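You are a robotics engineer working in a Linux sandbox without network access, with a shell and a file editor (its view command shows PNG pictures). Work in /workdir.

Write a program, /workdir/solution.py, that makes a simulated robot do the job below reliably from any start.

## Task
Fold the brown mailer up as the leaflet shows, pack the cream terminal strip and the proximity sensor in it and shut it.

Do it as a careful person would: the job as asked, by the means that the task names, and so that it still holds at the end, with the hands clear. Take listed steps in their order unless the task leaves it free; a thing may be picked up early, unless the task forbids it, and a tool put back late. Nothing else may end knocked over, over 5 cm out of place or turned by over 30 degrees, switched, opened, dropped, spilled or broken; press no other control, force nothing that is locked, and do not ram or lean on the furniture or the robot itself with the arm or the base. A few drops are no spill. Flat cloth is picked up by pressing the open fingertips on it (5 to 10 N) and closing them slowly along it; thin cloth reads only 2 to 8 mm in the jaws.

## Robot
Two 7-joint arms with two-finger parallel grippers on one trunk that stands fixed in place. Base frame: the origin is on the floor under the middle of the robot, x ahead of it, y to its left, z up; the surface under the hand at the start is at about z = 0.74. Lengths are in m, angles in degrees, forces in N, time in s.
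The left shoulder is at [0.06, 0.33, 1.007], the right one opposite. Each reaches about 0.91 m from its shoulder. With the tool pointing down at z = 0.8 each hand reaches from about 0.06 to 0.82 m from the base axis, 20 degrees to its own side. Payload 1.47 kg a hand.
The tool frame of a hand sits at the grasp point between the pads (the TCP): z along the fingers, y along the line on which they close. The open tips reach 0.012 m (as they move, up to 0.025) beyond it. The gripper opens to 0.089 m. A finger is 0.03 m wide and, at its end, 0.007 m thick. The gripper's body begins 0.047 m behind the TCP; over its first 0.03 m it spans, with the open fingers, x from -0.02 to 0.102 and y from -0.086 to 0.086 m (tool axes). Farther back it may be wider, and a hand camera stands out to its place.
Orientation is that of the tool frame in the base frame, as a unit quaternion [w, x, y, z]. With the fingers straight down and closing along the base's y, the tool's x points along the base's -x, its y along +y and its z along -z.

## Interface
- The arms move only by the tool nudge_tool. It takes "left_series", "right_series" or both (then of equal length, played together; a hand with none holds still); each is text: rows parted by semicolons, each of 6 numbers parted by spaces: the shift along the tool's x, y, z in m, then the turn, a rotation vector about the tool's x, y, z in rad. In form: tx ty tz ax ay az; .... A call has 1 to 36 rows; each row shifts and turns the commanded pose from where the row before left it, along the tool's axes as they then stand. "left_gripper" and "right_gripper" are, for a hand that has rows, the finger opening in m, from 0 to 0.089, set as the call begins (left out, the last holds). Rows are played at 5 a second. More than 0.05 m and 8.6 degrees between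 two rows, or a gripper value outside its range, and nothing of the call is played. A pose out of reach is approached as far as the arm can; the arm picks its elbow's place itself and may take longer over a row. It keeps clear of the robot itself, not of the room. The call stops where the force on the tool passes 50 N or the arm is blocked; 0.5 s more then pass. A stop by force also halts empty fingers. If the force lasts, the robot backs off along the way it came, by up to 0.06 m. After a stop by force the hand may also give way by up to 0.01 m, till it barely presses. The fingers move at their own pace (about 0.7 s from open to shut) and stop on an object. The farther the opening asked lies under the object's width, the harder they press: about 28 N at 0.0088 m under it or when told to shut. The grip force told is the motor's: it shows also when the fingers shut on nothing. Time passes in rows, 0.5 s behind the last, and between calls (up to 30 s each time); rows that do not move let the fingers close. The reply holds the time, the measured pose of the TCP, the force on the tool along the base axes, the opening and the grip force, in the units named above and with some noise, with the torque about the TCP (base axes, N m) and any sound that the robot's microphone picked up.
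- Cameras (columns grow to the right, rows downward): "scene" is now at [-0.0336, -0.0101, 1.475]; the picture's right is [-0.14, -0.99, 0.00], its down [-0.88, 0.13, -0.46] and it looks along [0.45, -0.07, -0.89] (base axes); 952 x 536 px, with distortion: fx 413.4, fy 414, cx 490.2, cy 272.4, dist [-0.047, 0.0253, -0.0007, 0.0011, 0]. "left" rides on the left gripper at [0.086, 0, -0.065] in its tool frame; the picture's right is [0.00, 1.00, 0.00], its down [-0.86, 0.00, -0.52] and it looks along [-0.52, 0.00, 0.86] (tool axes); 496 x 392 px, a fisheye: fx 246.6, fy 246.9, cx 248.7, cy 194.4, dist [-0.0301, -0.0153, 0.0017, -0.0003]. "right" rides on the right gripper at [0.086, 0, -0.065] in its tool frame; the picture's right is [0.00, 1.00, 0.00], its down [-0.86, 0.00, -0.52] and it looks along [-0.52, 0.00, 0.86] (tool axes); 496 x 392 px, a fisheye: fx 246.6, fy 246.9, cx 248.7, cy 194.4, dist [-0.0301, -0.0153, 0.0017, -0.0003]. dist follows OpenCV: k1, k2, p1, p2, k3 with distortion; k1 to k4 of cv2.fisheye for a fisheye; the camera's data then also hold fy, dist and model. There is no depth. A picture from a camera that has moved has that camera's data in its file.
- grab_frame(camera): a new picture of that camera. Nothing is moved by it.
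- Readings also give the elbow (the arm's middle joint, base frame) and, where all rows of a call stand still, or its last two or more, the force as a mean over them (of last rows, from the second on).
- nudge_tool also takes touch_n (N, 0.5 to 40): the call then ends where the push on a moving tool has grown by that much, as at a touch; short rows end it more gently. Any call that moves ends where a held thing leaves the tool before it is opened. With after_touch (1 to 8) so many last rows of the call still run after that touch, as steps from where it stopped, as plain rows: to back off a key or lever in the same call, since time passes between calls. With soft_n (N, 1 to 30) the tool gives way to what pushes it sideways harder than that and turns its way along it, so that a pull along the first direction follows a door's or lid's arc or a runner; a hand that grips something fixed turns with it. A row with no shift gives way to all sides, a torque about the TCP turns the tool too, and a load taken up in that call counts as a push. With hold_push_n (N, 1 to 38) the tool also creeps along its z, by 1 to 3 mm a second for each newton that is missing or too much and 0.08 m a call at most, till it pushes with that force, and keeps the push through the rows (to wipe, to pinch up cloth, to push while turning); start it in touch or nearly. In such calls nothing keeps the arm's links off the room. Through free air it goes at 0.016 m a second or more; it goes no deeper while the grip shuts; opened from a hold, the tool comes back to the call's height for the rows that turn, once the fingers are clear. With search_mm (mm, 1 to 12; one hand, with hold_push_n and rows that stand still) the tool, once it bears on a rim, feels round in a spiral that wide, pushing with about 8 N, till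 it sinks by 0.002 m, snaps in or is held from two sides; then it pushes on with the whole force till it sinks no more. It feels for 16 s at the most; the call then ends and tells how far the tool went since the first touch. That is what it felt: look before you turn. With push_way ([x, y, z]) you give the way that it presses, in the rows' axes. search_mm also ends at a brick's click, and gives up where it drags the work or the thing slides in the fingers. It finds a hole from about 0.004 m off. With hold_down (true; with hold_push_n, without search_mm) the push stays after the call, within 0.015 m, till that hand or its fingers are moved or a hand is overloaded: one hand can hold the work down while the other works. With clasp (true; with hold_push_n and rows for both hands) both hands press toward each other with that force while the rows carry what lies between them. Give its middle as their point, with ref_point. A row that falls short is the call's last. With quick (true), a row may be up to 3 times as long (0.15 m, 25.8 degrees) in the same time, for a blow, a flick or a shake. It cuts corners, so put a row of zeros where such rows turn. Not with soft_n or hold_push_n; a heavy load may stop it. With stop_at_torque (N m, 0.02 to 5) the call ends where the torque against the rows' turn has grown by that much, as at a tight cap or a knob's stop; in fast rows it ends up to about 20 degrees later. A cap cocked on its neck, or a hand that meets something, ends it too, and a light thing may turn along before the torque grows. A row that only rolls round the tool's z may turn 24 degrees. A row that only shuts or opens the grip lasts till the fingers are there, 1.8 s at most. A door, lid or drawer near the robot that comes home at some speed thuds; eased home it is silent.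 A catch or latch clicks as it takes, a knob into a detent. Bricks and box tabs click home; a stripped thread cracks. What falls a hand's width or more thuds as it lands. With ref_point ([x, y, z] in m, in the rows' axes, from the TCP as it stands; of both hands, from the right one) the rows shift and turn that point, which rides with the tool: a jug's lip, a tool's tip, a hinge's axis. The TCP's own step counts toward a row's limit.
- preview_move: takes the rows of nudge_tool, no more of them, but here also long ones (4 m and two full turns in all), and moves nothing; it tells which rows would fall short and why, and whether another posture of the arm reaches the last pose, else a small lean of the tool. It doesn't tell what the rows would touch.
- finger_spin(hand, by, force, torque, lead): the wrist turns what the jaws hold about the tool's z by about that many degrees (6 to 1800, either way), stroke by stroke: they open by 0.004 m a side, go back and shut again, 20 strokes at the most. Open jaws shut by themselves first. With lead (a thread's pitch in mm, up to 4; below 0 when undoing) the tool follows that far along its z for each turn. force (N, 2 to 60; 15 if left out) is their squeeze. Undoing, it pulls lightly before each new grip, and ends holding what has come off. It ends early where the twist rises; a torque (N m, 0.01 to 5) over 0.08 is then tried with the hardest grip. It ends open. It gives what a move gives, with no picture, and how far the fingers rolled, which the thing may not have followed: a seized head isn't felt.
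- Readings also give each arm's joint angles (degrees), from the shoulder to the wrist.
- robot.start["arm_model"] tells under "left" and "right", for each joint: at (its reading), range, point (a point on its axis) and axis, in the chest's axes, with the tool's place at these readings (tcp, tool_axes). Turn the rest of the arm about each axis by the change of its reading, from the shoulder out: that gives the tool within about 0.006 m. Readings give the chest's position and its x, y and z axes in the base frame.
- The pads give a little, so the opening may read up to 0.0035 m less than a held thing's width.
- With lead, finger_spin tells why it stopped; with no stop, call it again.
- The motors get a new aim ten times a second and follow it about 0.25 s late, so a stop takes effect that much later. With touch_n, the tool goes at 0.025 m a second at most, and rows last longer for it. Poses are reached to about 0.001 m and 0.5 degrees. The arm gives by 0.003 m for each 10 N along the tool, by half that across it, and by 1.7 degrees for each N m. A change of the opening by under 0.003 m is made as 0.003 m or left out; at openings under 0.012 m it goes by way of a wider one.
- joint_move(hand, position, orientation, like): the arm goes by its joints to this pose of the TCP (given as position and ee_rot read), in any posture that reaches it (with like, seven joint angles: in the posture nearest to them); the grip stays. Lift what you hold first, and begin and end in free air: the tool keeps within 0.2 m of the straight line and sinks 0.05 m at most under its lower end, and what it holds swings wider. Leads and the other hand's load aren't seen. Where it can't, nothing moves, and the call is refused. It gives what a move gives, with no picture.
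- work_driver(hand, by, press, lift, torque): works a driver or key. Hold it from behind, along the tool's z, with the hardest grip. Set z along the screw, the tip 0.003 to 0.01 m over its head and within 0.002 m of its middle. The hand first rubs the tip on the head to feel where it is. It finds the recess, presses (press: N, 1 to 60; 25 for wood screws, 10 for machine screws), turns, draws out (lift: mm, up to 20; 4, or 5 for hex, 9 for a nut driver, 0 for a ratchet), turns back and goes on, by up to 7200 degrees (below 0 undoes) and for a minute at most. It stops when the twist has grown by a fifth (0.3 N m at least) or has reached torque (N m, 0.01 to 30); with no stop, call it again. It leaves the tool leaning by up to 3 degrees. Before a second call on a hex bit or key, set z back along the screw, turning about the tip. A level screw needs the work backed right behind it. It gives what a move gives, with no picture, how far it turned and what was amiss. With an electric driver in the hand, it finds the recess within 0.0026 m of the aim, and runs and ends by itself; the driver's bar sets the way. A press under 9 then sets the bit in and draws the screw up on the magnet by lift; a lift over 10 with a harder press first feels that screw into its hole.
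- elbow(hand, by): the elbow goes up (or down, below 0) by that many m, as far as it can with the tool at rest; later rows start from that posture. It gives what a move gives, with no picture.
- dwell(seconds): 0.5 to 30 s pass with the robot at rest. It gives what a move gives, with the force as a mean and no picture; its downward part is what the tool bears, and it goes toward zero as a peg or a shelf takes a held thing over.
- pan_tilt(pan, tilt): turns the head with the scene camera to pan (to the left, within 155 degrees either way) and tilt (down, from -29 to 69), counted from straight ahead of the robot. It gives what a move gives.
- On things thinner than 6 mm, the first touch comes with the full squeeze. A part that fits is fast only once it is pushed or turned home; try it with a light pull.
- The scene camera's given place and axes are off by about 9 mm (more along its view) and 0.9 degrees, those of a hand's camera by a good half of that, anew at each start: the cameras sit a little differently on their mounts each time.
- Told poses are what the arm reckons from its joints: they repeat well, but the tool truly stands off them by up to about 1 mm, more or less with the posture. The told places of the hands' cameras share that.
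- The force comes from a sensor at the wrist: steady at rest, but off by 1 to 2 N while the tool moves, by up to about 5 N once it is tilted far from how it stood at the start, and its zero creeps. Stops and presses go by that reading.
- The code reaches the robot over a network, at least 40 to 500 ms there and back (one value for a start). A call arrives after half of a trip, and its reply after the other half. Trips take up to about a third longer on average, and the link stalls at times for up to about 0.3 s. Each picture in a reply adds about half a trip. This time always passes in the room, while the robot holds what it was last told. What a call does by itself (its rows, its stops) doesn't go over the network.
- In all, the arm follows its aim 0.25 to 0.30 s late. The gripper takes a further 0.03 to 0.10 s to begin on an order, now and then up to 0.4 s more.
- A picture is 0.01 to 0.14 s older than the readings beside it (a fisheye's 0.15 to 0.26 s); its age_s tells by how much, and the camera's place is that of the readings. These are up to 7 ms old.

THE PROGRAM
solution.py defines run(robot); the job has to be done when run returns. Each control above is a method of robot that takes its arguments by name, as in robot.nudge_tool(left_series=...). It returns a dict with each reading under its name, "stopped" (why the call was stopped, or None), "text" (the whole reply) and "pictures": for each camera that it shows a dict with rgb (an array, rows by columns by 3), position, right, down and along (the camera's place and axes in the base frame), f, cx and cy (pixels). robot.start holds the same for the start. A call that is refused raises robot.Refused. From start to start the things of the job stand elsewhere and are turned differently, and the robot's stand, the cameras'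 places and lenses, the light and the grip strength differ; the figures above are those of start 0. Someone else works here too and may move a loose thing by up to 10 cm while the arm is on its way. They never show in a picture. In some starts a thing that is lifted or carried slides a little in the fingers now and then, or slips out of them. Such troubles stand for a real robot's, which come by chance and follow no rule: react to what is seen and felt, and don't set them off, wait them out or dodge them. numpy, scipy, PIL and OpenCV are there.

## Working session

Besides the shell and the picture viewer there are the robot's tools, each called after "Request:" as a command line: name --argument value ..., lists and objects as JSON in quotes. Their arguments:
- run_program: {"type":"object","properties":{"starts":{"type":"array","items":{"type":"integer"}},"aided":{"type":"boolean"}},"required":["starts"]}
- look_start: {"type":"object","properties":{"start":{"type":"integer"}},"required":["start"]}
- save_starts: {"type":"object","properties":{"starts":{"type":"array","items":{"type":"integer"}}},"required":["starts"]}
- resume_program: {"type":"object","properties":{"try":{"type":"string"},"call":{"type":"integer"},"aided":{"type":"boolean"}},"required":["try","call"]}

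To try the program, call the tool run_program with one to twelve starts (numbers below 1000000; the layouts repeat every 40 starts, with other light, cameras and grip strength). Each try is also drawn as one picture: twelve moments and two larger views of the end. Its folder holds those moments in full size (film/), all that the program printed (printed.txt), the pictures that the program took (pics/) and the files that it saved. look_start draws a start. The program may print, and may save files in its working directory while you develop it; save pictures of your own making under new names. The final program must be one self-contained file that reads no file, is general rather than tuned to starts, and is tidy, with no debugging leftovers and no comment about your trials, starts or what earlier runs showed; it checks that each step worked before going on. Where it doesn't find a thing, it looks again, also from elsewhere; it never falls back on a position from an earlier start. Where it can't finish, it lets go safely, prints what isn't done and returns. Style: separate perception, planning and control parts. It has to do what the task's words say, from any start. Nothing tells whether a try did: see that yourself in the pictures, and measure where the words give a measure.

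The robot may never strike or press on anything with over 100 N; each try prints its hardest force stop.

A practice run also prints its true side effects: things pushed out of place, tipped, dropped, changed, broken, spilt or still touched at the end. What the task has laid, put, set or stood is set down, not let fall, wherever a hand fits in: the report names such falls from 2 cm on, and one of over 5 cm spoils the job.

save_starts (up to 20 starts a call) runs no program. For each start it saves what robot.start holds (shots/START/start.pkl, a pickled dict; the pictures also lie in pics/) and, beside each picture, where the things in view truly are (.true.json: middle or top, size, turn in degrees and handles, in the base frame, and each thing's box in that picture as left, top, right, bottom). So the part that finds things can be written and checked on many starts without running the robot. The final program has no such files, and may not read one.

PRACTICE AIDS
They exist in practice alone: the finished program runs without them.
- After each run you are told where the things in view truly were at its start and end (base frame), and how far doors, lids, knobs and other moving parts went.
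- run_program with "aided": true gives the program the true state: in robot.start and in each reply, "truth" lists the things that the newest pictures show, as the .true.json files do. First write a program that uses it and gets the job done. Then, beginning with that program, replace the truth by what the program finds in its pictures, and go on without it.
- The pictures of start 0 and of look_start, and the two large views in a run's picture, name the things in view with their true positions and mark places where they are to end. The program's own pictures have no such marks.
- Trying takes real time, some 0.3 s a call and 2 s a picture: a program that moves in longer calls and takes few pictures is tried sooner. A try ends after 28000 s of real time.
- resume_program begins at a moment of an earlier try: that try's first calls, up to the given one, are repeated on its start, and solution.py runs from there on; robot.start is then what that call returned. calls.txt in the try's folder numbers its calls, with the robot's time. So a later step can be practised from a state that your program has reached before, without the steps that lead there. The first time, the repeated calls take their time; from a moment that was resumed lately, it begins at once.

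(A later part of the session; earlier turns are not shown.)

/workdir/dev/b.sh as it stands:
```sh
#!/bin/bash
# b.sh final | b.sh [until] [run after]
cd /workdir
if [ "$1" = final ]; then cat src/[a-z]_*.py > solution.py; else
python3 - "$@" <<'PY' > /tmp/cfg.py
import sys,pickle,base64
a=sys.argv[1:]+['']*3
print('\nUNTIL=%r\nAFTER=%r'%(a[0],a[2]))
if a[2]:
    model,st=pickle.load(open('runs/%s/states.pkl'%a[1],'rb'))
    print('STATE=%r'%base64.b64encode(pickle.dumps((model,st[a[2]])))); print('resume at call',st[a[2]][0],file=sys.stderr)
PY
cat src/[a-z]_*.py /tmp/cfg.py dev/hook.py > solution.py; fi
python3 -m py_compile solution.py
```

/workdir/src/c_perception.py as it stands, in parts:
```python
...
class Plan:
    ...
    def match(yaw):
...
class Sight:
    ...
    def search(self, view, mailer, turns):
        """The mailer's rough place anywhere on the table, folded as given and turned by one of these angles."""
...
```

```bash
cd /workdir; dev/b.sh raise_front_wall
```

```text
(no output)
```

Request:
run_program --starts '[324]' --aided true

```text
start 324: the program ran to its end; ended at 182 s after 80 calls; force stops 0; side effects: none; picture: runs/087_start324/film.png
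truly, at the start (base frame, m): brown mailer middle [0.568, -0.058, 0.741], turned -89.0 degrees; cream terminal strip middle [0.608, 0.336, 0.748], turned -148.0 degrees; brown mailer inside top [0.572, -0.058, 0.743], turned -89.0 degrees; proximity sensor middle [0.62, -0.351, 0.752], turned -97.0 degrees; brown mailer right front ear middle [0.485, -0.175, 0.741], turned to -0.0 degrees (shut 90.0, open 0.0); brown mailer right outer wall middle [0.571, -0.183, 0.741], turned to -0.0 degrees (shut 90.0, open 0.0); brown mailer right wall top middle [0.572, -0.218, 0.741], turned to 0.0 degrees (shut 90.0, open 0.0); brown mailer front wall middle [0.481, -0.061, 0.741], turned to 0.0 degrees (shut 90.0, open 0.0); brown mailer right inner wall middle [0.573, -0.253, 0.741], turned to 0.0 degrees (shut 90.0, open 0.0); brown mailer right back ear middle [0.658, -0.171, 0.741], turned to 0.0 degrees (shut 90.0, open 0.0); brown mailer left front ear middle [0.479, 0.054, 0.741], turned to -0.0 degrees (shut 90.0, open 0.0); brown mailer left inner wall middle [0.564, 0.136, 0.741], turned to 0.0 degrees (shut 90.0, open 0.0); brown mailer back wall middle [0.656, -0.056, 0.741], turned to -0.0 degrees (shut 90.0, open 0.0); brown mailer left wall top middle [0.564, 0.101, 0.741], turned to 0.0 degrees (shut 90.0, open 0.0); brown mailer left outer wall middle [0.565, 0.067, 0.741], turned to -0.0 degrees (shut 90.0, open 0.0); brown mailer right lid wing middle [0.746, -0.159, 0.741], turned to 0.0 degrees (shut 90.0, open 0.0)
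truly, at the end (base frame, m): brown mailer middle [0.52, 0.002, 0.741], turned -84.0 degrees; cream terminal strip middle [0.608, 0.336, 0.748], turned -148.0 degrees; brown mailer inside top [0.524, 0.002, 0.743], turned -84.0 degrees; proximity sensor middle [0.62, -0.351, 0.752], turned -97.0 degrees; brown mailer left inner wall middle [0.499, 0.195, 0.743], turned to 0.0 degrees (shut 90.0, open 0.0); brown mailer right front ear middle [0.472, -0.119, 0.771], turned to -1.3 degrees (shut 90.0, open 0.0); brown mailer left front ear middle [0.448, 0.11, 0.771], turned to -1.3 degrees (shut 90.0, open 0.0); brown mailer left wall top middle [0.503, 0.161, 0.742], turned to 0.0 degrees (shut 90.0, open 0.0); brown mailer right inner wall middle [0.54, -0.191, 0.742], turned to 0.0 degrees (shut 90.0, open 0.0); brown mailer left outer wall middle [0.506, 0.126, 0.742], turned to 0.6 degrees (shut 90.0, open 0.0); brown mailer right wall top middle [0.536, -0.157, 0.742], turned to 0.1 degrees (shut 90.0, open 0.0); brown mailer left lid wing middle [0.654, 0.122, 0.818], turned to 0.6 degrees (shut 90.0, open 0.0); brown mailer left back ear middle [0.586, 0.124, 0.761], turned to 0.6 degrees (shut 90.0, open 0.0); brown mailer right outer wall middle [0.533, -0.123, 0.742], turned to 0.1 degrees (shut 90.0, open 0.0)
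truly, parts that move: brown mailer right front ear turns from 90 (shut) to 0 (open) degrees: -0 at the start, -12.5 to -0 on the way, -1.3 at the end; brown mailer right outer wall turns from 90 (shut) to 0 (open) degrees: -0 at the start, -0 to 0.1 on the way, 0.1 at the end; brown mailer right wall top turns from 90 (shut) to 0 (open) degrees: 0 at the start, 0 to 0.1 on the way, 0.1 at the end; brown mailer front wall turns from 90 (shut) to 0 (open) degrees: 0 at the start, 0 to 142.4 on the way, 84.8 at the end; brown mailer right inner wall turns from 90 (shut) to 0 (open) degrees: 0 at the start, 0 to 0 on the way, 0 at the end; brown mailer right back ear turns from 90 (shut) to 0 (open) degrees: 0 at the start, 0 to 0.1 on the way, 0 at the end; brown mailer left front ear turns from 90 (shut) to 0 (open) degrees: -0 at the start, -12.5 to -0 on the way, -1.3 at the end; brown mailer left inner wall turns from 90 (shut) to 0 (open) degrees: 0 at the start, 0 to 0 on the way, 0 at the end
Stopped: dev stop. Not done: fold the front wall up; fold the back wall up; fold the ears and the side walls in; pack the parts; fold the wings and the tuck; shut the lid.
```

```bash
cd /workdir; dev/b.sh final; d=$(ls -d runs/*_start324 | tail -1); awk '/== raise_front/,0' $d/log.txt | cut -c1-200 | head -42
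```

```text
== raise_front_wall ()
       PLAN right way 0 cost 1.8 [ 12. -12. -33. 112.  10. 102. -24.] cpu 3.0
       PLAN left way 1 cost 2.7 [ 17. -22. -20. 124.  17.  88.  -4.] cpu 2.9
       PLAN right way 0 cost 1.8 [ 12. -12. -33. 112.  10. 102. -24.] cpu 3.0
 35    62s swing                      r join p[-206.7 -333.1  309.2] o88.8 f[ 0.1  0.2 -0.1] T(568 -58 z0 y1.0 t0) 
 36    64s set_out                    r nudg p[-210.2 -328.1  298.5] o0.0 f[ 0.1  0.2 -0.1] T(568 -58 z0 y1.0 t0) 
 37    68s approach                   r nudg p[98.  -8.5 67.4] o0.0 f[ 0.2  0.1 -0.3] T(568 -58 z0 y1.0 t0) 
 38    FIND 567.7 -59.3 1.9 moved 0.1 err(-0.3 -1.3 0.9) ag 1.00 cpu 0.2  T(568 -58 z0 y1.0 t0)
 39    70s approach/approach          r nudg p[97.9 -9.  19.5] o0.0 f[-0.3  0.2  0.1] T(568 -58 z0 y1.0 t0) 
 40    73s hold_down/touch            r nudg p[98.6 -8.8  5.3] o0.0 f[-0.1  0.1  0.7] T(569 -58 z1 y1.0 t0) STOP stopped in row 8 (right hand): the force on the tool changed
 41    74s hold_down                  r nudg p[101.5  -7.7   3.2] o0.0 f[-9.2 -3.9 25.6] T(572 -57 z1 y2.0 t0) 
 42    FIND 570.8 -58.0 2.1 moved 3.8 err(-1.2 -1.0 0.1) ag 1.00 cpu 0.2  T(572 -57 z1 y2.0 t0)
       PLAN left way 0 cost 1.3 [ 42. -33. -31. 128. -18.  77. 109.] cpu 1.3
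 43    79s swing                      l join p[-135.8  391.2  308. ] o88.8 f[0.  0.3 0. ] T(572 -57 z1 y2.0 t0) 
 44    80s set_out                    l nudg p[-134.8  391.2  299.6] o60.0 f[ 0.2 -0.   0.2] T(572 -57 z1 y2.0 t0) 
 45    86s lift_front_edge/approach   l nudg p[-78.9  26.2  15.7] o60.0 f[-0.2  0.1 -0.1] T(572 -57 z1 y2.0 t0) 
 46    87s lift_front_edge            l dwel p[-79.2  26.4  16. ] o60.0 f[0.  0.3 0. ] T(572 -57 z1 y2.0 t0) 
 47    89s lift_front_edge/touch      l nudg p[-79.4  26.4   6. ] o60.0 f[-0.1  0.2  0.6] T(572 -57 z1 y2.0 t0) STOP stopped in row 6 (left hand): the force on the tool changed 
 48    92s lift_front_edge/seat       l nudg p[-88.3  26.6   3.1] o60.0 f[-1.   0.5  1.8] T(572 -57 z1 y2.0 t0) 
 49    93s lift_front_edge            l nudg p[-86.2  26.4   2.7] o60.7 f[-4.7  1.   2.2] T(573 -57 z1 y2.0 t0) 
 50    96s lift_front_edge            l nudg p[-82.9  27.   30.5] o60.7 f[-5.3  0.7 -0.5] T(574 -57 z8 y2.0 t8) F=3 B=8 
 51    99s lift_front_edge            l nudg p[-71.3  26.5  72.1] o61.2 f[-7.4  1.4  1.2] T(577 -57 z23 y2.0 t19) F=7 B=16 lid=4 
 52   101s lift_front_edge            l nudg p[-48.6  26.5 110.1] o60.7 f[-4.5  0.3  1.6] T(584 -56 z34 y2.0 t34) B=33 lid=2 
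 53   104s lift_front_edge            l nudg p[-18.1  26.3 141. ] o60.7 f[-4.1  1.2  2.6] T(593 -56 z44 y2.0 t49) B=48 
 54   106s lift_front_edge            l nudg p[-51.5  26.6 107. ] o60.5 f[-1.6 -0.   0.4] T(584 -56 z33 y2.0 t34) F=4 B=34 
 55   108s lift_front_edge/free       l nudg p[-99.2  27.9 109.7] o60.0 f[-0.1  0.1 -0.4] T(576 -57 z16 y2.0 t16) F=1 B=16 
 56   114s raise_front_wall/scoop     l nudg p[ 47.3  28.  150.7] o70.4 f[-1.6  0.7  0.2] T(612 -56 z57 y2.0 t71) F=4 B=68 
 57   116s raise_front_wall/pinch     l nudg p[ 50.9  27.8 150.9] o69.9 f[-1.1  0.1 -0.1] T(615 -55 z59 y2.0 t74) B=70 lid=4 
 58   118s raise_front_wall           l nudg p[ 51.9  27.7 145.6] o3.2 f[-1.4  0.4 -0.1] T(627 -55 z59 y2.0 t86) F=2 B=84 lid=2 
 59   130s raise_front_wall           l dwel p[ 51.9  27.7 145.5] o3.2 f[-1.2  0.2  0. ] T(627 -55 z59 y2.0 t86) 
 60   134s raise_front_wall/rock      l nudg p[-21.6  26.3 112.4] o3.2 f[ 5.7 -4.5  0.1] T(591 -56 z42 y2.0 t45) F=40 B=44 
 61   136s let_go/leave               r nudg p[ 89.4 -10.5  49.2] o0.0 f[-0.5  0.4 -0.4] T(588 -56 z43 y2.0 t46) lid=0 
 62   140s go_home                    r nudg p[-213.6 -332.2  297.3] o0.0 f[-0.1  0.5 -0.3] T(588 -56 z42 y2.0 t46) 
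 63   144s raise_front_wall/lay       l nudg p[-81.8  27.5  32.3] o3.2 f[ 0.1 -0.4  1.6] T(547 -57 z2 y2.0 t1) F=87 B=41 
 64   146s raise_front_wall/drag      l nudg p[-108.6   84.1   32. ] o3.2 f[0.7 0.3 1.3] T(519 3 z2 y6.0 t1) 
 65   150s raise_front_wall/bend      l nudg p[-81.8  83.9  22.9] o3.2 f[-1.3 -1.3  6.9] T(522 2 z2 y7.0 t2) F=140 lfe=-5 rfe=-5 
 66   162s raise_front_wall           l dwel p[-82.   84.5  21. ] o2.8 f[ 0.3 -1.   3.3] T(521 2 z2 y7.0 t1) F=142 lfe=-12 rfe=-12 
 67   166s raise_front_wall/ease      l nudg p[-109.    82.7   32.4] o2.8 f[ 0.1 -0.1  0. ] T(519 2 z2 y6.0 t1) F=86 lfe=-1 rfe=-1 
 68   168s let_go                     l nudg p[-108.7   82.7   32.4] o29.9 f[0.3 0.1 0. ] T(520 2 z0 y6.0 t0) F=85 
 69   169s let_go/leave               l nudg p[-114.3   83.3   91.9] o29.9 f[0.1 0.2 0.2] T(520 2 z0 y6.0 t0) 
 70   172s go_home                    l nudg p[-133.9  415.6  297.5] o29.9 f[ 0.2 -0.1 -0.1] T(520 2 z0 y6.0 t0) 
 71   173s go_home                    r nudg p[-215.7 -269.4  298.9] o0.0 f[-0.1  0.1 -0.3] T(520 2 z0 y6.0 t0) 
```

```bash
cd /workdir; python3 - <<'E'
import glob,re,collections,numpy as np
C=collections.defaultdict(collections.Counter); Z=collections.defaultdict(list); miss=[]
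for f in sorted(glob.glob('runs/0[4-9]*_start*/log.txt')):
    if int(f[5:8])<47: continue
    step=''
    for l in open(f):
        if l.startswith('== ') and 'done' not in l: step=l.split()[1]
        m=re.match(r'\s*\d+\s+\d+s (hold_down/touch|lift_front_edge/touch)\s+\w nudg p\[\s*(\S+)\s+(\S+)\s+(\S+?)\s*\] o\S+ f\[(.*?)\]',l)
        if m:
            r=re.search(r'row (\d+)',l); k=(step,m[1]); C[k][r[1] if r else 'none']+=1; Z[k].append(float(m[4]))
            if not r: miss.append((f[5:17],step,m[1],m[4],m[5]))
for k in C: print(k,dict(C[k]),np.percentile(Z[k],(0,10,50,90,100)).round(1))
for m in miss[:12]: print(m)
E
```

```text
('raise_front_wall', 'hold_down/touch') {'8': 38, '7': 7} [5.3 7.6 8.2 8.6 9.1]
('raise_front_wall', 'lift_front_edge/touch') {'6': 19, '4': 3, '5': 23} [4.8 5.1 6.  6.4 6.6]
('raise_back_wall', 'hold_down/touch') {'8': 36, '7': 7} [ 8.5 10.  10.4 10.6 10.8]
('fold_flaps', 'hold_down/touch') {'8': 29, '7': 4} [66.5 69.  69.4 69.7 69.8]
('shut', 'hold_down/touch') {'7': 1, '8': 1} [69.6 69.6 69.6 69.7 69.7]
```

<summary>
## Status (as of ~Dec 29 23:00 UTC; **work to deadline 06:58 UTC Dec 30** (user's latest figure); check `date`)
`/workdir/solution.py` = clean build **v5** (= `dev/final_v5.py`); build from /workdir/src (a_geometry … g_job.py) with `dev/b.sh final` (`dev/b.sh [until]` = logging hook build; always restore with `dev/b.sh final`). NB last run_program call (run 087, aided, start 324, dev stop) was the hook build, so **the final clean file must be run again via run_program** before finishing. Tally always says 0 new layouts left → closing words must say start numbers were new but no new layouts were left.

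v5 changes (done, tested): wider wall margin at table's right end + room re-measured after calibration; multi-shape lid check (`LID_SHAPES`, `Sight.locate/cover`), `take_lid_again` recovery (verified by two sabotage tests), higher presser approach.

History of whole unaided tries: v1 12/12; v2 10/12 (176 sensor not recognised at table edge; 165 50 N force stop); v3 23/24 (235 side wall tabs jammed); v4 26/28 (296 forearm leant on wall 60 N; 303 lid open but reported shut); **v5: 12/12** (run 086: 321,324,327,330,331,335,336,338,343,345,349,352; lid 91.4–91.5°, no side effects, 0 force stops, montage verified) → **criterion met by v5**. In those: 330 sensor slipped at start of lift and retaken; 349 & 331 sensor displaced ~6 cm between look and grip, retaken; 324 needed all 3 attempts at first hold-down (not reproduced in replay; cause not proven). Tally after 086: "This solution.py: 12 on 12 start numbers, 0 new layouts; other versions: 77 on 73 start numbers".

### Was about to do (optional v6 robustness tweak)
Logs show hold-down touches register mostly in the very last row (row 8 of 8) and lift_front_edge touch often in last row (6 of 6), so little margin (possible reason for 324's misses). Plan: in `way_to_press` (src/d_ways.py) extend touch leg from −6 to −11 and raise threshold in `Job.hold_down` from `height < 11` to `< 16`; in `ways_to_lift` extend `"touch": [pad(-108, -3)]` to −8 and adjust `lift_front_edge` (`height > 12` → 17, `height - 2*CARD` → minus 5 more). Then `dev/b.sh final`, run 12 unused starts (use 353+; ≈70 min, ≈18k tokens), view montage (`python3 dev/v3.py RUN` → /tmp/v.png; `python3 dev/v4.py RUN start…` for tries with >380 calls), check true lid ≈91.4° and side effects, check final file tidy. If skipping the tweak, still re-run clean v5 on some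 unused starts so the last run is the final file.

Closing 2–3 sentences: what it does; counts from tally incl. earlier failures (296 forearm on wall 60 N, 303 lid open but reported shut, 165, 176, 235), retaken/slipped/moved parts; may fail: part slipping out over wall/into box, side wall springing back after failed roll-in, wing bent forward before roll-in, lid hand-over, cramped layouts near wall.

```bash
cd /workdir; ls; ls src dev | head -100; wc -l solution.py; cmp solution.py dev/final_v5.py && echo same
```

```text
__pycache__
dev
pics
runs
shots
solution.py
src
start0
v
dev:
b.sh
c
cam.py
drop.py
dry.py
e.py
ed.py
edge.py
edge2.py
final_v1.py
final_v2.py
final_v3.py
final_v4.py
final_v5.py
geo.py
hook.py
k1.py
k2.py
lib0.py
lib1.py
lib2.py
lid3.py
lidall.py
lidall2.py
lidchk.py
mk.sh
p1.py
p2.py
p296.py
p3.py
p4.py
p5.py
p6.py
pack_probe.py
probe_head.py
roll_probe.py
roll_probe2.py
roll_probe3.py
s1.py
s2.py
s3.py
s4.py
s5.py
sab_lid.py
sq1.py
sq2.py
sq3.py
sq4.py
sq_head.py
survey.py
sweep.py
t1.py
t2.py
t3.py
t4.py
v1.py
v2.py
v3.py
v4.py
wall.py
wall2.py

src:
a_geometry.py
b_mailer.py
c_perception.py
d_ways.py
e_postures.py
f_control.py
g_job.py
1922 solution.py
same
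```

```bash
cd /workdir; cat src/d_ways.py
```

```text
# ======================================================================================
# Planning: the ways of the tool, in the mailer's frame
#
# A way is a dict of legs, each a list of poses, in the order in which they are travelled.
# ======================================================================================

NEAR, OUTWARD, FAR, INWARD = 0, -90, 180, 90
NEAR_JAW = np.array([-1, 0, 0])
FINGER_END = np.array([(x, y, z) for x in (-15, 15) for y, z in ((0, 0), (4, 0), (7, -4))], float)
BACK_CREASE = np.array([HALF_DEPTH, 0, CARD / 2])
UPRIGHT = {"front": 90, "back": 90}
OVERBEND = 144
FULL_OPENING = 88.0


def aim(side, camera, lean=0.0, pitch=0.0):
    """Fingers down with the camera on the named side; the wrist leans outward and pitches toward the lid."""
    return rx(-side * lean) @ ry(pitch) @ rz(side * camera) @ np.diag([-1.0, 1.0, -1.0])


def finger_length(opening):
    """How far the fingertips, which swing on links, reach beyond the TCP."""
    return 24.5 + np.sqrt(55 ** 2 - (opening / 2 - 9) ** 2) - np.sqrt(55 ** 2 - 9 ** 2)


def tips_at(point, rotation, opening=0.0, jaw=(0, 0, 0)):
    """The pose with the middle between the fingertips at a point, or else the tip that lies toward jaw."""
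    offset = (0, np.sign(rotation[:, 1] @ jaw) * opening / 2, finger_length(opening))
    return pose_of(np.asarray(point) - rotation @ offset, rotation)


def pushing(panel, spot, folds, rotation, opening=0.0):
    """The pose in which the shut fingers, or the near one of the open, touch a spot on a panel's outside."""
    pose = panel_poses(folds)[panel]
    signs = [np.sign(rotation[:, 1] @ NEAR_JAW)] if opening else [-1, 1]
    corners = np.vstack([FINGER_END * (1, sign, 1) for sign in signs])
    sunk = (corners @ rotation.T @ pose[:3, 2]).max()
    return tips_at(apply(pose, (*spot, -sunk)), rotation, opening, NEAR_JAW)


def pinching(panel, spot, folds, rotation):
    """The pose that pinches a spot; the rotation is the tool's for the panel standing upright."""
    pose = panel_poses(folds)[panel]
    return tips_at(apply(pose, (*spot, CARD / 2)), pose[:3, :3] @ ry(90 * np.sign(spot[0])) @ rotation)


def ways_to_survey(side):
    """Three places from which a hand's camera sees the blank from different sides."""
    return [{f"view {camera}": [tips_at((0, side * 50, 240), aim(side, camera, 12), FULL_OPENING)]
             for camera in (25, 110, 195)}]


def way_to_press(point, rotation):
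    """Down with shut fingers on a point."""
    pose = tips_at(point, rotation)
    pose = shifted(pose, (0, 0, abs(rotation[2, :2]) @ (15, 4)))
    return {"approach": [shifted(pose, (0, 0, 60)), shifted(pose, (0, 0, 12))], "touch": [shifted(pose, (0, 0, -6))],
            "leave": [shifted(pose, (0, 0, 60))]}


def ways_to_hold_back_wall(side):
    return [way_to_press((98, side * 8, CARD), aim(side, FAR, lean, pitch)) for pitch, lean in ((16, 25), (10, 25), (6, 35))]


def ways_to_hold_outer_wall(side):
    return [way_to_press((0, side * 143, CARD), aim(side, OUTWARD, 30))]


def ways_to_hold_wall_top(side):
    return [way_to_press((-32, side * 87.5, SIDE_HEIGHT), aim(side, FAR, 45))]


LIFT_OPENING, SCOOP_OPENING = 60, 70
LIFT_ANGLES = (0, 10, 24, 38, 52)
LIFT_RETURN, RAISED = 36, 88
DRAWN_BACK = (-25, 0, 0)
UNHELD = "lay"


def front_edge(tilt):
    """The middle of the front wall's free edge when the floor is tilted up about the back crease."""
    return apply(about(BACK_CREASE, ry(tilt)), (-FRONT_EDGE, 0, CARD / 2))


def front_pinch(side, camera, tilt, wall, lean=15):
    """The pinch on the front wall, which stands at the angle wall while the floor is tilted."""
    pose = pinching("front", (-HALF_DEPTH - 31, side * 27), {"front": wall - tilt}, aim(side, camera, lean))
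    return about(BACK_CREASE, ry(tilt)) @ pose


def way_to_drag(side, camera, goal):
    """Drags the mailer by its upright front wall to the pose goal and overbends that wall there."""
    def pinch(wall):
        return goal @ front_pinch(side, camera, 0, wall)

    laid = shifted(front_pinch(side, camera, 0, RAISED), DRAWN_BACK)
    return {"drag": [shifted(pose, (0, 0, 3)) for pose in (laid, pinch(RAISED))] + [pinch(RAISED)],
            "bend": [pinch(wall) for wall in span(RAISED, OVERBEND, 4)],
            "ease": [pinch(wall) for wall in span(OVERBEND, 87, 4)],
            "leave": [shifted(pinch(87), (-4, 0, 60))]}


def ways_to_lift(side, goal):
    """Lifts the front edge by friction, gets a pad behind it, pinches the wall and rocks the floor down."""
    def way(camera):
        def pad(x, z):
            return tips_at((x, side * 27, z), aim(side, camera, pitch=-5), LIFT_OPENING, NEAR_JAW)

        def rub(tilt):
            return shifted(pad(-FRONT_EDGE, 0), front_edge(tilt) - front_edge(0))

        def scoop(tilt):
            rotation = aim(side, camera, pitch=-15)
            point = front_edge(tilt) + (-2, side * 27, 0) + (12 + tilt / 4.5) * rotation[:, 2]
            return tips_at(point, rotation, SCOOP_OPENING, NEAR_JAW)

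        legs = {"approach": [pad(-108, 60), pad(-108, 12)], "touch": [pad(-108, -3)],
                "seat": [pad(-108, 8), pad(-125, 8), pad(-125, 0), pad(-FRONT_EDGE - 1, 0)]}
        for low, high in zip(LIFT_ANGLES, LIFT_ANGLES[1:]):
            legs[f"lift {high}"] = [rub(tilt) for tilt in np.linspace(low, high, 11)[1:]]
        behind = shifted(scoop(10), (-14, 0, 0))
        return {**legs,
                "lower": [rub(tilt) for tilt in span(LIFT_ANGLES[-1], LIFT_RETURN, 2)],
                "free": [shifted(rub(LIFT_RETURN), (-45, 0, 5))],
                "scoop": [shifted(behind, (0, 0, 80)), behind] + [scoop(tilt) for tilt in span(7, 74, 3)],
                "pinch": [front_pinch(side, camera, RAISED, RAISED, 0)],
                "rock": [front_pinch(side, camera, tilt, RAISED, (RAISED - tilt) * 15 / (RAISED - 45))
                         for tilt in span(RAISED, 45, 3)],
                UNHELD: [shifted(front_pinch(side, camera, tilt, RAISED), DRAWN_BACK) for tilt in range(45, -1, -3)],
                **way_to_drag(side, camera, goal)}

    return [way(OUTWARD), way(INWARD)]


def ways_to_bend_back_wall(side, rest):
    """Hooks behind the tuck's edge, brings the lid upright, slides down behind it and overbends the wall."""
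    def way(camera, lean, swing):
        def hook(angle):
            edge = BACK_CREASE + ry(-angle) @ (TUCK_EDGE - HALF_DEPTH, side * 35, 0)
            swung = rz(side * swing * np.clip((85 - angle) / 40, 0, 1))
            rotation = ry(max(0, angle - 70) / 2) @ swung @ aim(side, camera, lean)
            return tips_at(edge + (8 + abs(rotation[0, :2]) @ (15, 5), 0, -26), rotation)

        def push(angle, radius, pitch):
            return pushing("back", (HALF_DEPTH + radius, side * 10), {"back": angle}, ry(pitch) @ aim(side, camera, lean))

        first = hook(rest - 7)
        return {"approach": [shifted(first, (-40, side * 140, 70)), shifted(first, (0, side * 110, 15)), first],
                "raise": [hook(angle) for angle in span(rest - 7, 100, 3)] + [push(105, 180, 15), push(106, 52, 15)],
                "bend": [push(angle, 52, 15 - (angle - 106) / 2) for angle in span(106, OVERBEND, 3)],
                "ease": [push(angle, 52, 15 - (angle - 106) / 2) for angle in span(OVERBEND, 106, 4)]
                + [push(106, 190, 15)] + [shifted(hook(angle), (0, 0, -8)) for angle in span(106, 70, 4)],
                "leave": [shifted(hook(70), (5, 0, 60))]}

    return [way(camera, lean, swing) for lean, swing in ((20, 0), (35, 22)) for camera in (OUTWARD, INWARD)]


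def ways_to_pinch_front(side, wall):
    def pinch(angle, radius):
        return pinching("front", (-HALF_DEPTH - radius, side * 27), {"front": angle}, aim(side, OUTWARD, 20))

    return [{"approach": [pinch(wall, 110), pinch(wall, 30)], "set": [pinch(89.5, 29.5)], "leave": [pinch(87, 110)]}]


def ways_to_pinch_tuck(side, wall):
    """Straddles the tuck's edge, draws the leaning lid upright and pinches the tuck."""
    def straddle(angle, radius, pitch=0):
        point = BACK_CREASE + ry(-angle) @ (radius, side * 40, 0)
        return tips_at(point, aim(side, OUTWARD, 20, pitch))

    over = shifted(straddle(wall, 200, -5), (5, 0, 0))
    return [{"approach": [shifted(over, (0, 0, 55)), over] + [straddle(angle, 195) for angle in span(wall, 89, 3)],
             "set": [straddle(92, 193, -2)], "leave": [straddle(88, 262)]}]


def ways_to_fold_ears(side, folds):
    """Sweeps each ear round, at first by its far end, where the hand keeps clear of the lid's wing."""
    legs, outside = {}, (0, side * 55, 22)
    for wall, end, swing in (("back", 1, 15), ("front", -1, 0)):
        ear, rotation = f"{NAME[side]} {wall} ear", rz(side * swing) @ aim(side, NEAR, 55)

        def push(angle):
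            spot = (end * (HALF_DEPTH + 26), side * (EAR_Y + np.interp(angle, (25, 85), (41, 30))))
            return pushing(ear, spot, {**folds, ear: angle}, rotation)

        legs[f"bend {wall}"] = [shifted(push(-20), outside)] + [push(angle) for angle in span(-26, 148, 6)]
        legs[f"ease {wall}"] = [push(angle) for angle in span(148, 70, 8)] + [shifted(push(70), outside)]
    return [legs]


def rolled(side, pose, angle):
    """A hand's pose once it has tipped the mailer, about the crease on its own side, by an angle."""
    return shifted(about(np.array([0, side * 95.0, CARD / 2]), rx(-side * angle)) @ pose, (0, 0, min(angle / 4, 1.5)))


TIPPED = 13
EXACTING = ("over", "roll")
# The inner fingertip's y and z and the hand's lean; while the wall is rolled in, the opening comes first.
OVER_THE_WALL = ((142, 98, 50), (97, 110, 42), (68, 104, 34), (50, 88, 27), (42, 68, 20))
ROLL_IN = ((60, 41, 52, 18), (55, 44, 46, 15), (49, 48, 40, 12), (42, 54, 33, 9), (35, 61, 27.5, 6),
           (29, 67, 24, 3), (23, 72.5, 23.5, 0), (17, 78.5, 24.5, 0), (4, 87.8, 26.5, 0))


def ways_to_roll_in(side):
    """Raises a side wall from below, rolls its inner wall in between the jaws and presses it home."""
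    def way(camera, x, pitch):
        def tip(y, z, lean, opening=0):
            rotation = aim(side, camera, lean, pitch)
            return tips_at((x, side * y, z), rotation, opening, (0, -side, 0))

        def top(z):
            return shifted(tip(89.8, z, 0), (-x - 15, 0, -15 * cos_sin(pitch)[1]))

        roll = [tip(y, z, lean, opening) for opening, y, z, lean in ROLL_IN]
        return {"approach": [tip(255, 100, 55), tip(255, 48, 55)],
                "under": [tip(196, 44, 55), tip(192, 52, 55)],
                "raise": [tip(172, 77, 55), tip(140, 98, 50)],
                "over": [tip(y, z, lean, ROLL_IN[0][0]) for y, z, lean in OVER_THE_WALL],
                "roll": roll, "rock": [about(np.array([0, side * HALF_WIDTH, 26]), rx(-side * 8)) @ roll[-1]],
                "clear": [tip(89.8, 88, 0), top(80)], "press": [top(58)], "leave": [top(110)]}

    return [way(NEAR, -5, -10), way(FAR, -20, -20)]


def ways_to_scan(side):
    """Two places from which a hand's camera sees the table beside the mailer."""
    return [{f"view {y}": [tips_at((0, side * y, 270), aim(side, OUTWARD), FULL_OPENING)] for y in (330, 200)}]


def fouls(pose, opening, points):
    """How many of some points lie within the hand's outline."""
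    x, y, z = apply(np.linalg.inv(pose), points).T
    fingers = (abs(x) < 18) & (abs(y) < opening / 2 + np.interp(z, (-55, -30, -15), (55, 25, 14))) & (-70 < z) & (z < 26)
    body = (np.hypot(x / 0.8, y) < 52) & (z < -45)
    camera = (-60 < x) & (x < 112) & (abs(y) < 23) & (-126 < z) & (z < -60)
    return (fingers | body | camera).sum()


def lies_clear(part, foot):
    """Whether a part on the mailer's floor leaves room for the tuck and the wings to come down."""
    x, y, _ = part.corners(foot).T
    return -HALF_DEPTH + 6 < x.min() and x.max() < HALF_DEPTH + 3 and abs(y).max() < WING_Y - 6


def place_for(part, packed):
    """Where across the floor to lay a part, with room for a finger between it and the other one."""
    taken = [y for other, foot in packed.items() if other != part for y in other.corners(foot)[:, 1]]

    def room(y):
        return min(max(min(taken) - y, y - max(taken)), part.width / 2 + 16) if taken else 0

    return max(range(-50, 51), key=lambda y: room(y) - abs(y - 23 * part.side) / 100)


def shift_away_from(foot):
    """How far sideways the mailer has to go for a hand to get at a part beside it; zero if there is room."""
    x, y = foot[:2, 3]
    return y - np.copysign(200, y) if abs(x) < 140 and abs(y) < 175 else 0


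def grasp_of(part):
    """The tool's pose over the spot by which a part is held; the part lies along x, with the camera toward -x."""
    return tips_at((0, 0, 5.5), aim(LEFT, NEAR, pitch=-12), part.width)


def ways_to_pack(side, part, foot, opening, place, folds):
    """Takes a part that lies at the pose foot, by either end, and lays it near the back wall, at a place across the floor.

    With no place given, it is only laid beside the mailer, the other way round, to be taken anew.
    """
    def way(end):
        take = foot @ pose_of((part.grip_at, 0, 0), rz(90 - 90 * end)) @ grasp_of(part)
        aside = pose_of((3, side * 195, 0), rz(180 * (place is None))) @ grasp_of(part)
        out = side * max(250, side * take[1, 3])
        legs = {"hover": [shifted(take, (0, 0, height)) for height in (230, 115)],
                "take": [shifted(take, (0, 0, 30)), take], "lift": [shifted(take, (0, 0, 87))],
                "bring": [shifted(take, (0, out - take[1, 3], 87)), shifted(aside, (0, side * 55, 87))],
                "put aside": [shifted(aside, (0, 0, height)) for height in (87, -5)]}
        if place is None:
            return legs
        lay = shifted(grasp_of(part), (HALF_DEPTH - 10.5 - part.length / 2, place, CARD))
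        return {**legs, "carry": [shifted(lay, (0, 0, 84))], "lower": [shifted(lay, (0, 0, -5))],
                "leave": [shifted(lay, (-2, 0, 40)), shifted(lay, (-12, 0, 110))]}

    def fouling(way):
        poses = densify(way["hover"][0], way["take"] + way["lift"] + way["bring"], 25, 10)
        return sum(fouls(pose, opening, points) for pose in poses)

    points = np.vstack(Mailer(0, 0, 0, folds).rims((CARD / 2,))) - (0, 0, TABLE_Z)
    points = points[points[:, 2] > 3 * CARD]
    ways = sorted((way(1), way(-1)), key=fouling)
    return [way for way in ways if not fouling(way)] or ways[:1]


def ways_to_look_inside(side):
    return [{"view": [tips_at((-10, -side * 55, 255), aim(side, OUTWARD), FULL_OPENING)]}]


WING_OPENING = 56
WING_SQUEEZE = ((36, 50), (20, 52), (0, 55))


def ways_to_fold_wing(side):
    """Sweeps a wing round with the near finger and squeezes it against the lid."""
    rotation, wing = aim(side, INWARD, 78), f"{NAME[side]} wing"

    def push(angle):
        return pushing(wing, (178, side * (WING_Y + 40)), {**UPRIGHT, wing: angle}, rotation, WING_OPENING)

    def jaws(x, y, opening):
        return tips_at((x, side * y, 123 + (y - 48) / 5), rotation, opening)

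    return [{"bend": [shifted(push(-20), (0, side * 45, 10))] + [push(angle) for angle in span(-25, 135, 5)],
             "squeeze": [jaws(x, 48, opening) for opening, x in WING_SQUEEZE],
             "leave": [jaws(50, 50, 24), jaws(50, 110, 24), jaws(55, 160, 24)]}]


def ways_to_fold_tuck(side, folds):
    def pinch(angle, y=50, lying=UPRIGHT):
        return pinching("tuck", (TUCK_CREASE + 44, side * y), {**lying, "tuck": angle}, aim(side, OUTWARD, 86))

    return [{"approach": [pinch(0, 130, folds), pinch(0, 50, folds)], "set": [shifted(pinch(0), (0, 0, -1))],
             "bend": [pinch(angle) for angle in span(0, 122, 4)],
             "ease": [pinch(angle) for angle in span(122, 74, 4)], "leave": [pinch(74, 140)]}]


STRADDLE_OPENING, TUCKED_IN = 50, 69
STRADDLE_LEANS = (0, -13, 15)


def ways_to_lower_lid(side, start=0, leans=STRADDLE_LEANS):
    """Straddles the corner of lid and tuck, bends the tuck in and lowers the lid till the tuck is inside."""
    def way(lean):
        def push(lid, tuck, radius=43):
            rotation = ry(10 + 0.62 * max(0, tuck - 90) - 0.9 * lid) @ aim(side, OUTWARD, lean)
            return pushing("tuck", (TUCK_CREASE + radius, side * 25), {**UPRIGHT, "lid": lid, "tuck": tuck},
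                           rotation, STRADDLE_OPENING)

        last = push(TUCKED_IN, 114, 38)
        return {"approach": [shifted(push(start, 55), (0, 0, 50)), push(start, 55)],
                "bend": [push(start, tuck) for tuck in span(55, 114, 4)],
                "lower": [push(lid, 114, 43 - max(0, lid - 64)) for lid in span(start, TUCKED_IN, 2.5)],
                "leave": [shifted(last, (-10, 0, 10)), shifted(last, (-48, side * 20, 75))]}

    return [way(lean) for lean in leans]


def ways_to_press_lid(side):
    """Comes from the top of the side wall, takes the lid over from the other hand and presses it home."""
    def push(lid):
        rotation = ry(min(90 - lid, 36)) @ aim(side, FAR, 35)
        return pushing("lid", (TUCK_CREASE - 15, side * 50), {**UPRIGHT, "lid": lid}, rotation)

    return [{"approach": [tips_at((-32, side * 115, 105), aim(side, FAR, 45)),
                          tips_at((-20, side * 115, 150), aim(side, FAR, 35)), push(44)],
             "take over": [push(lid) for lid in span(44, 74, 2)], "press": [push(lid) for lid in span(74, 96, 2)],
             "leave": [shifted(push(90), (0, 0, 50))]}]


def ways_to_look_at_lid(side):
    return [{"view": [tips_at((-10, side * 170, 170), aim(side, OUTWARD, 20), FULL_OPENING)]}]
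```

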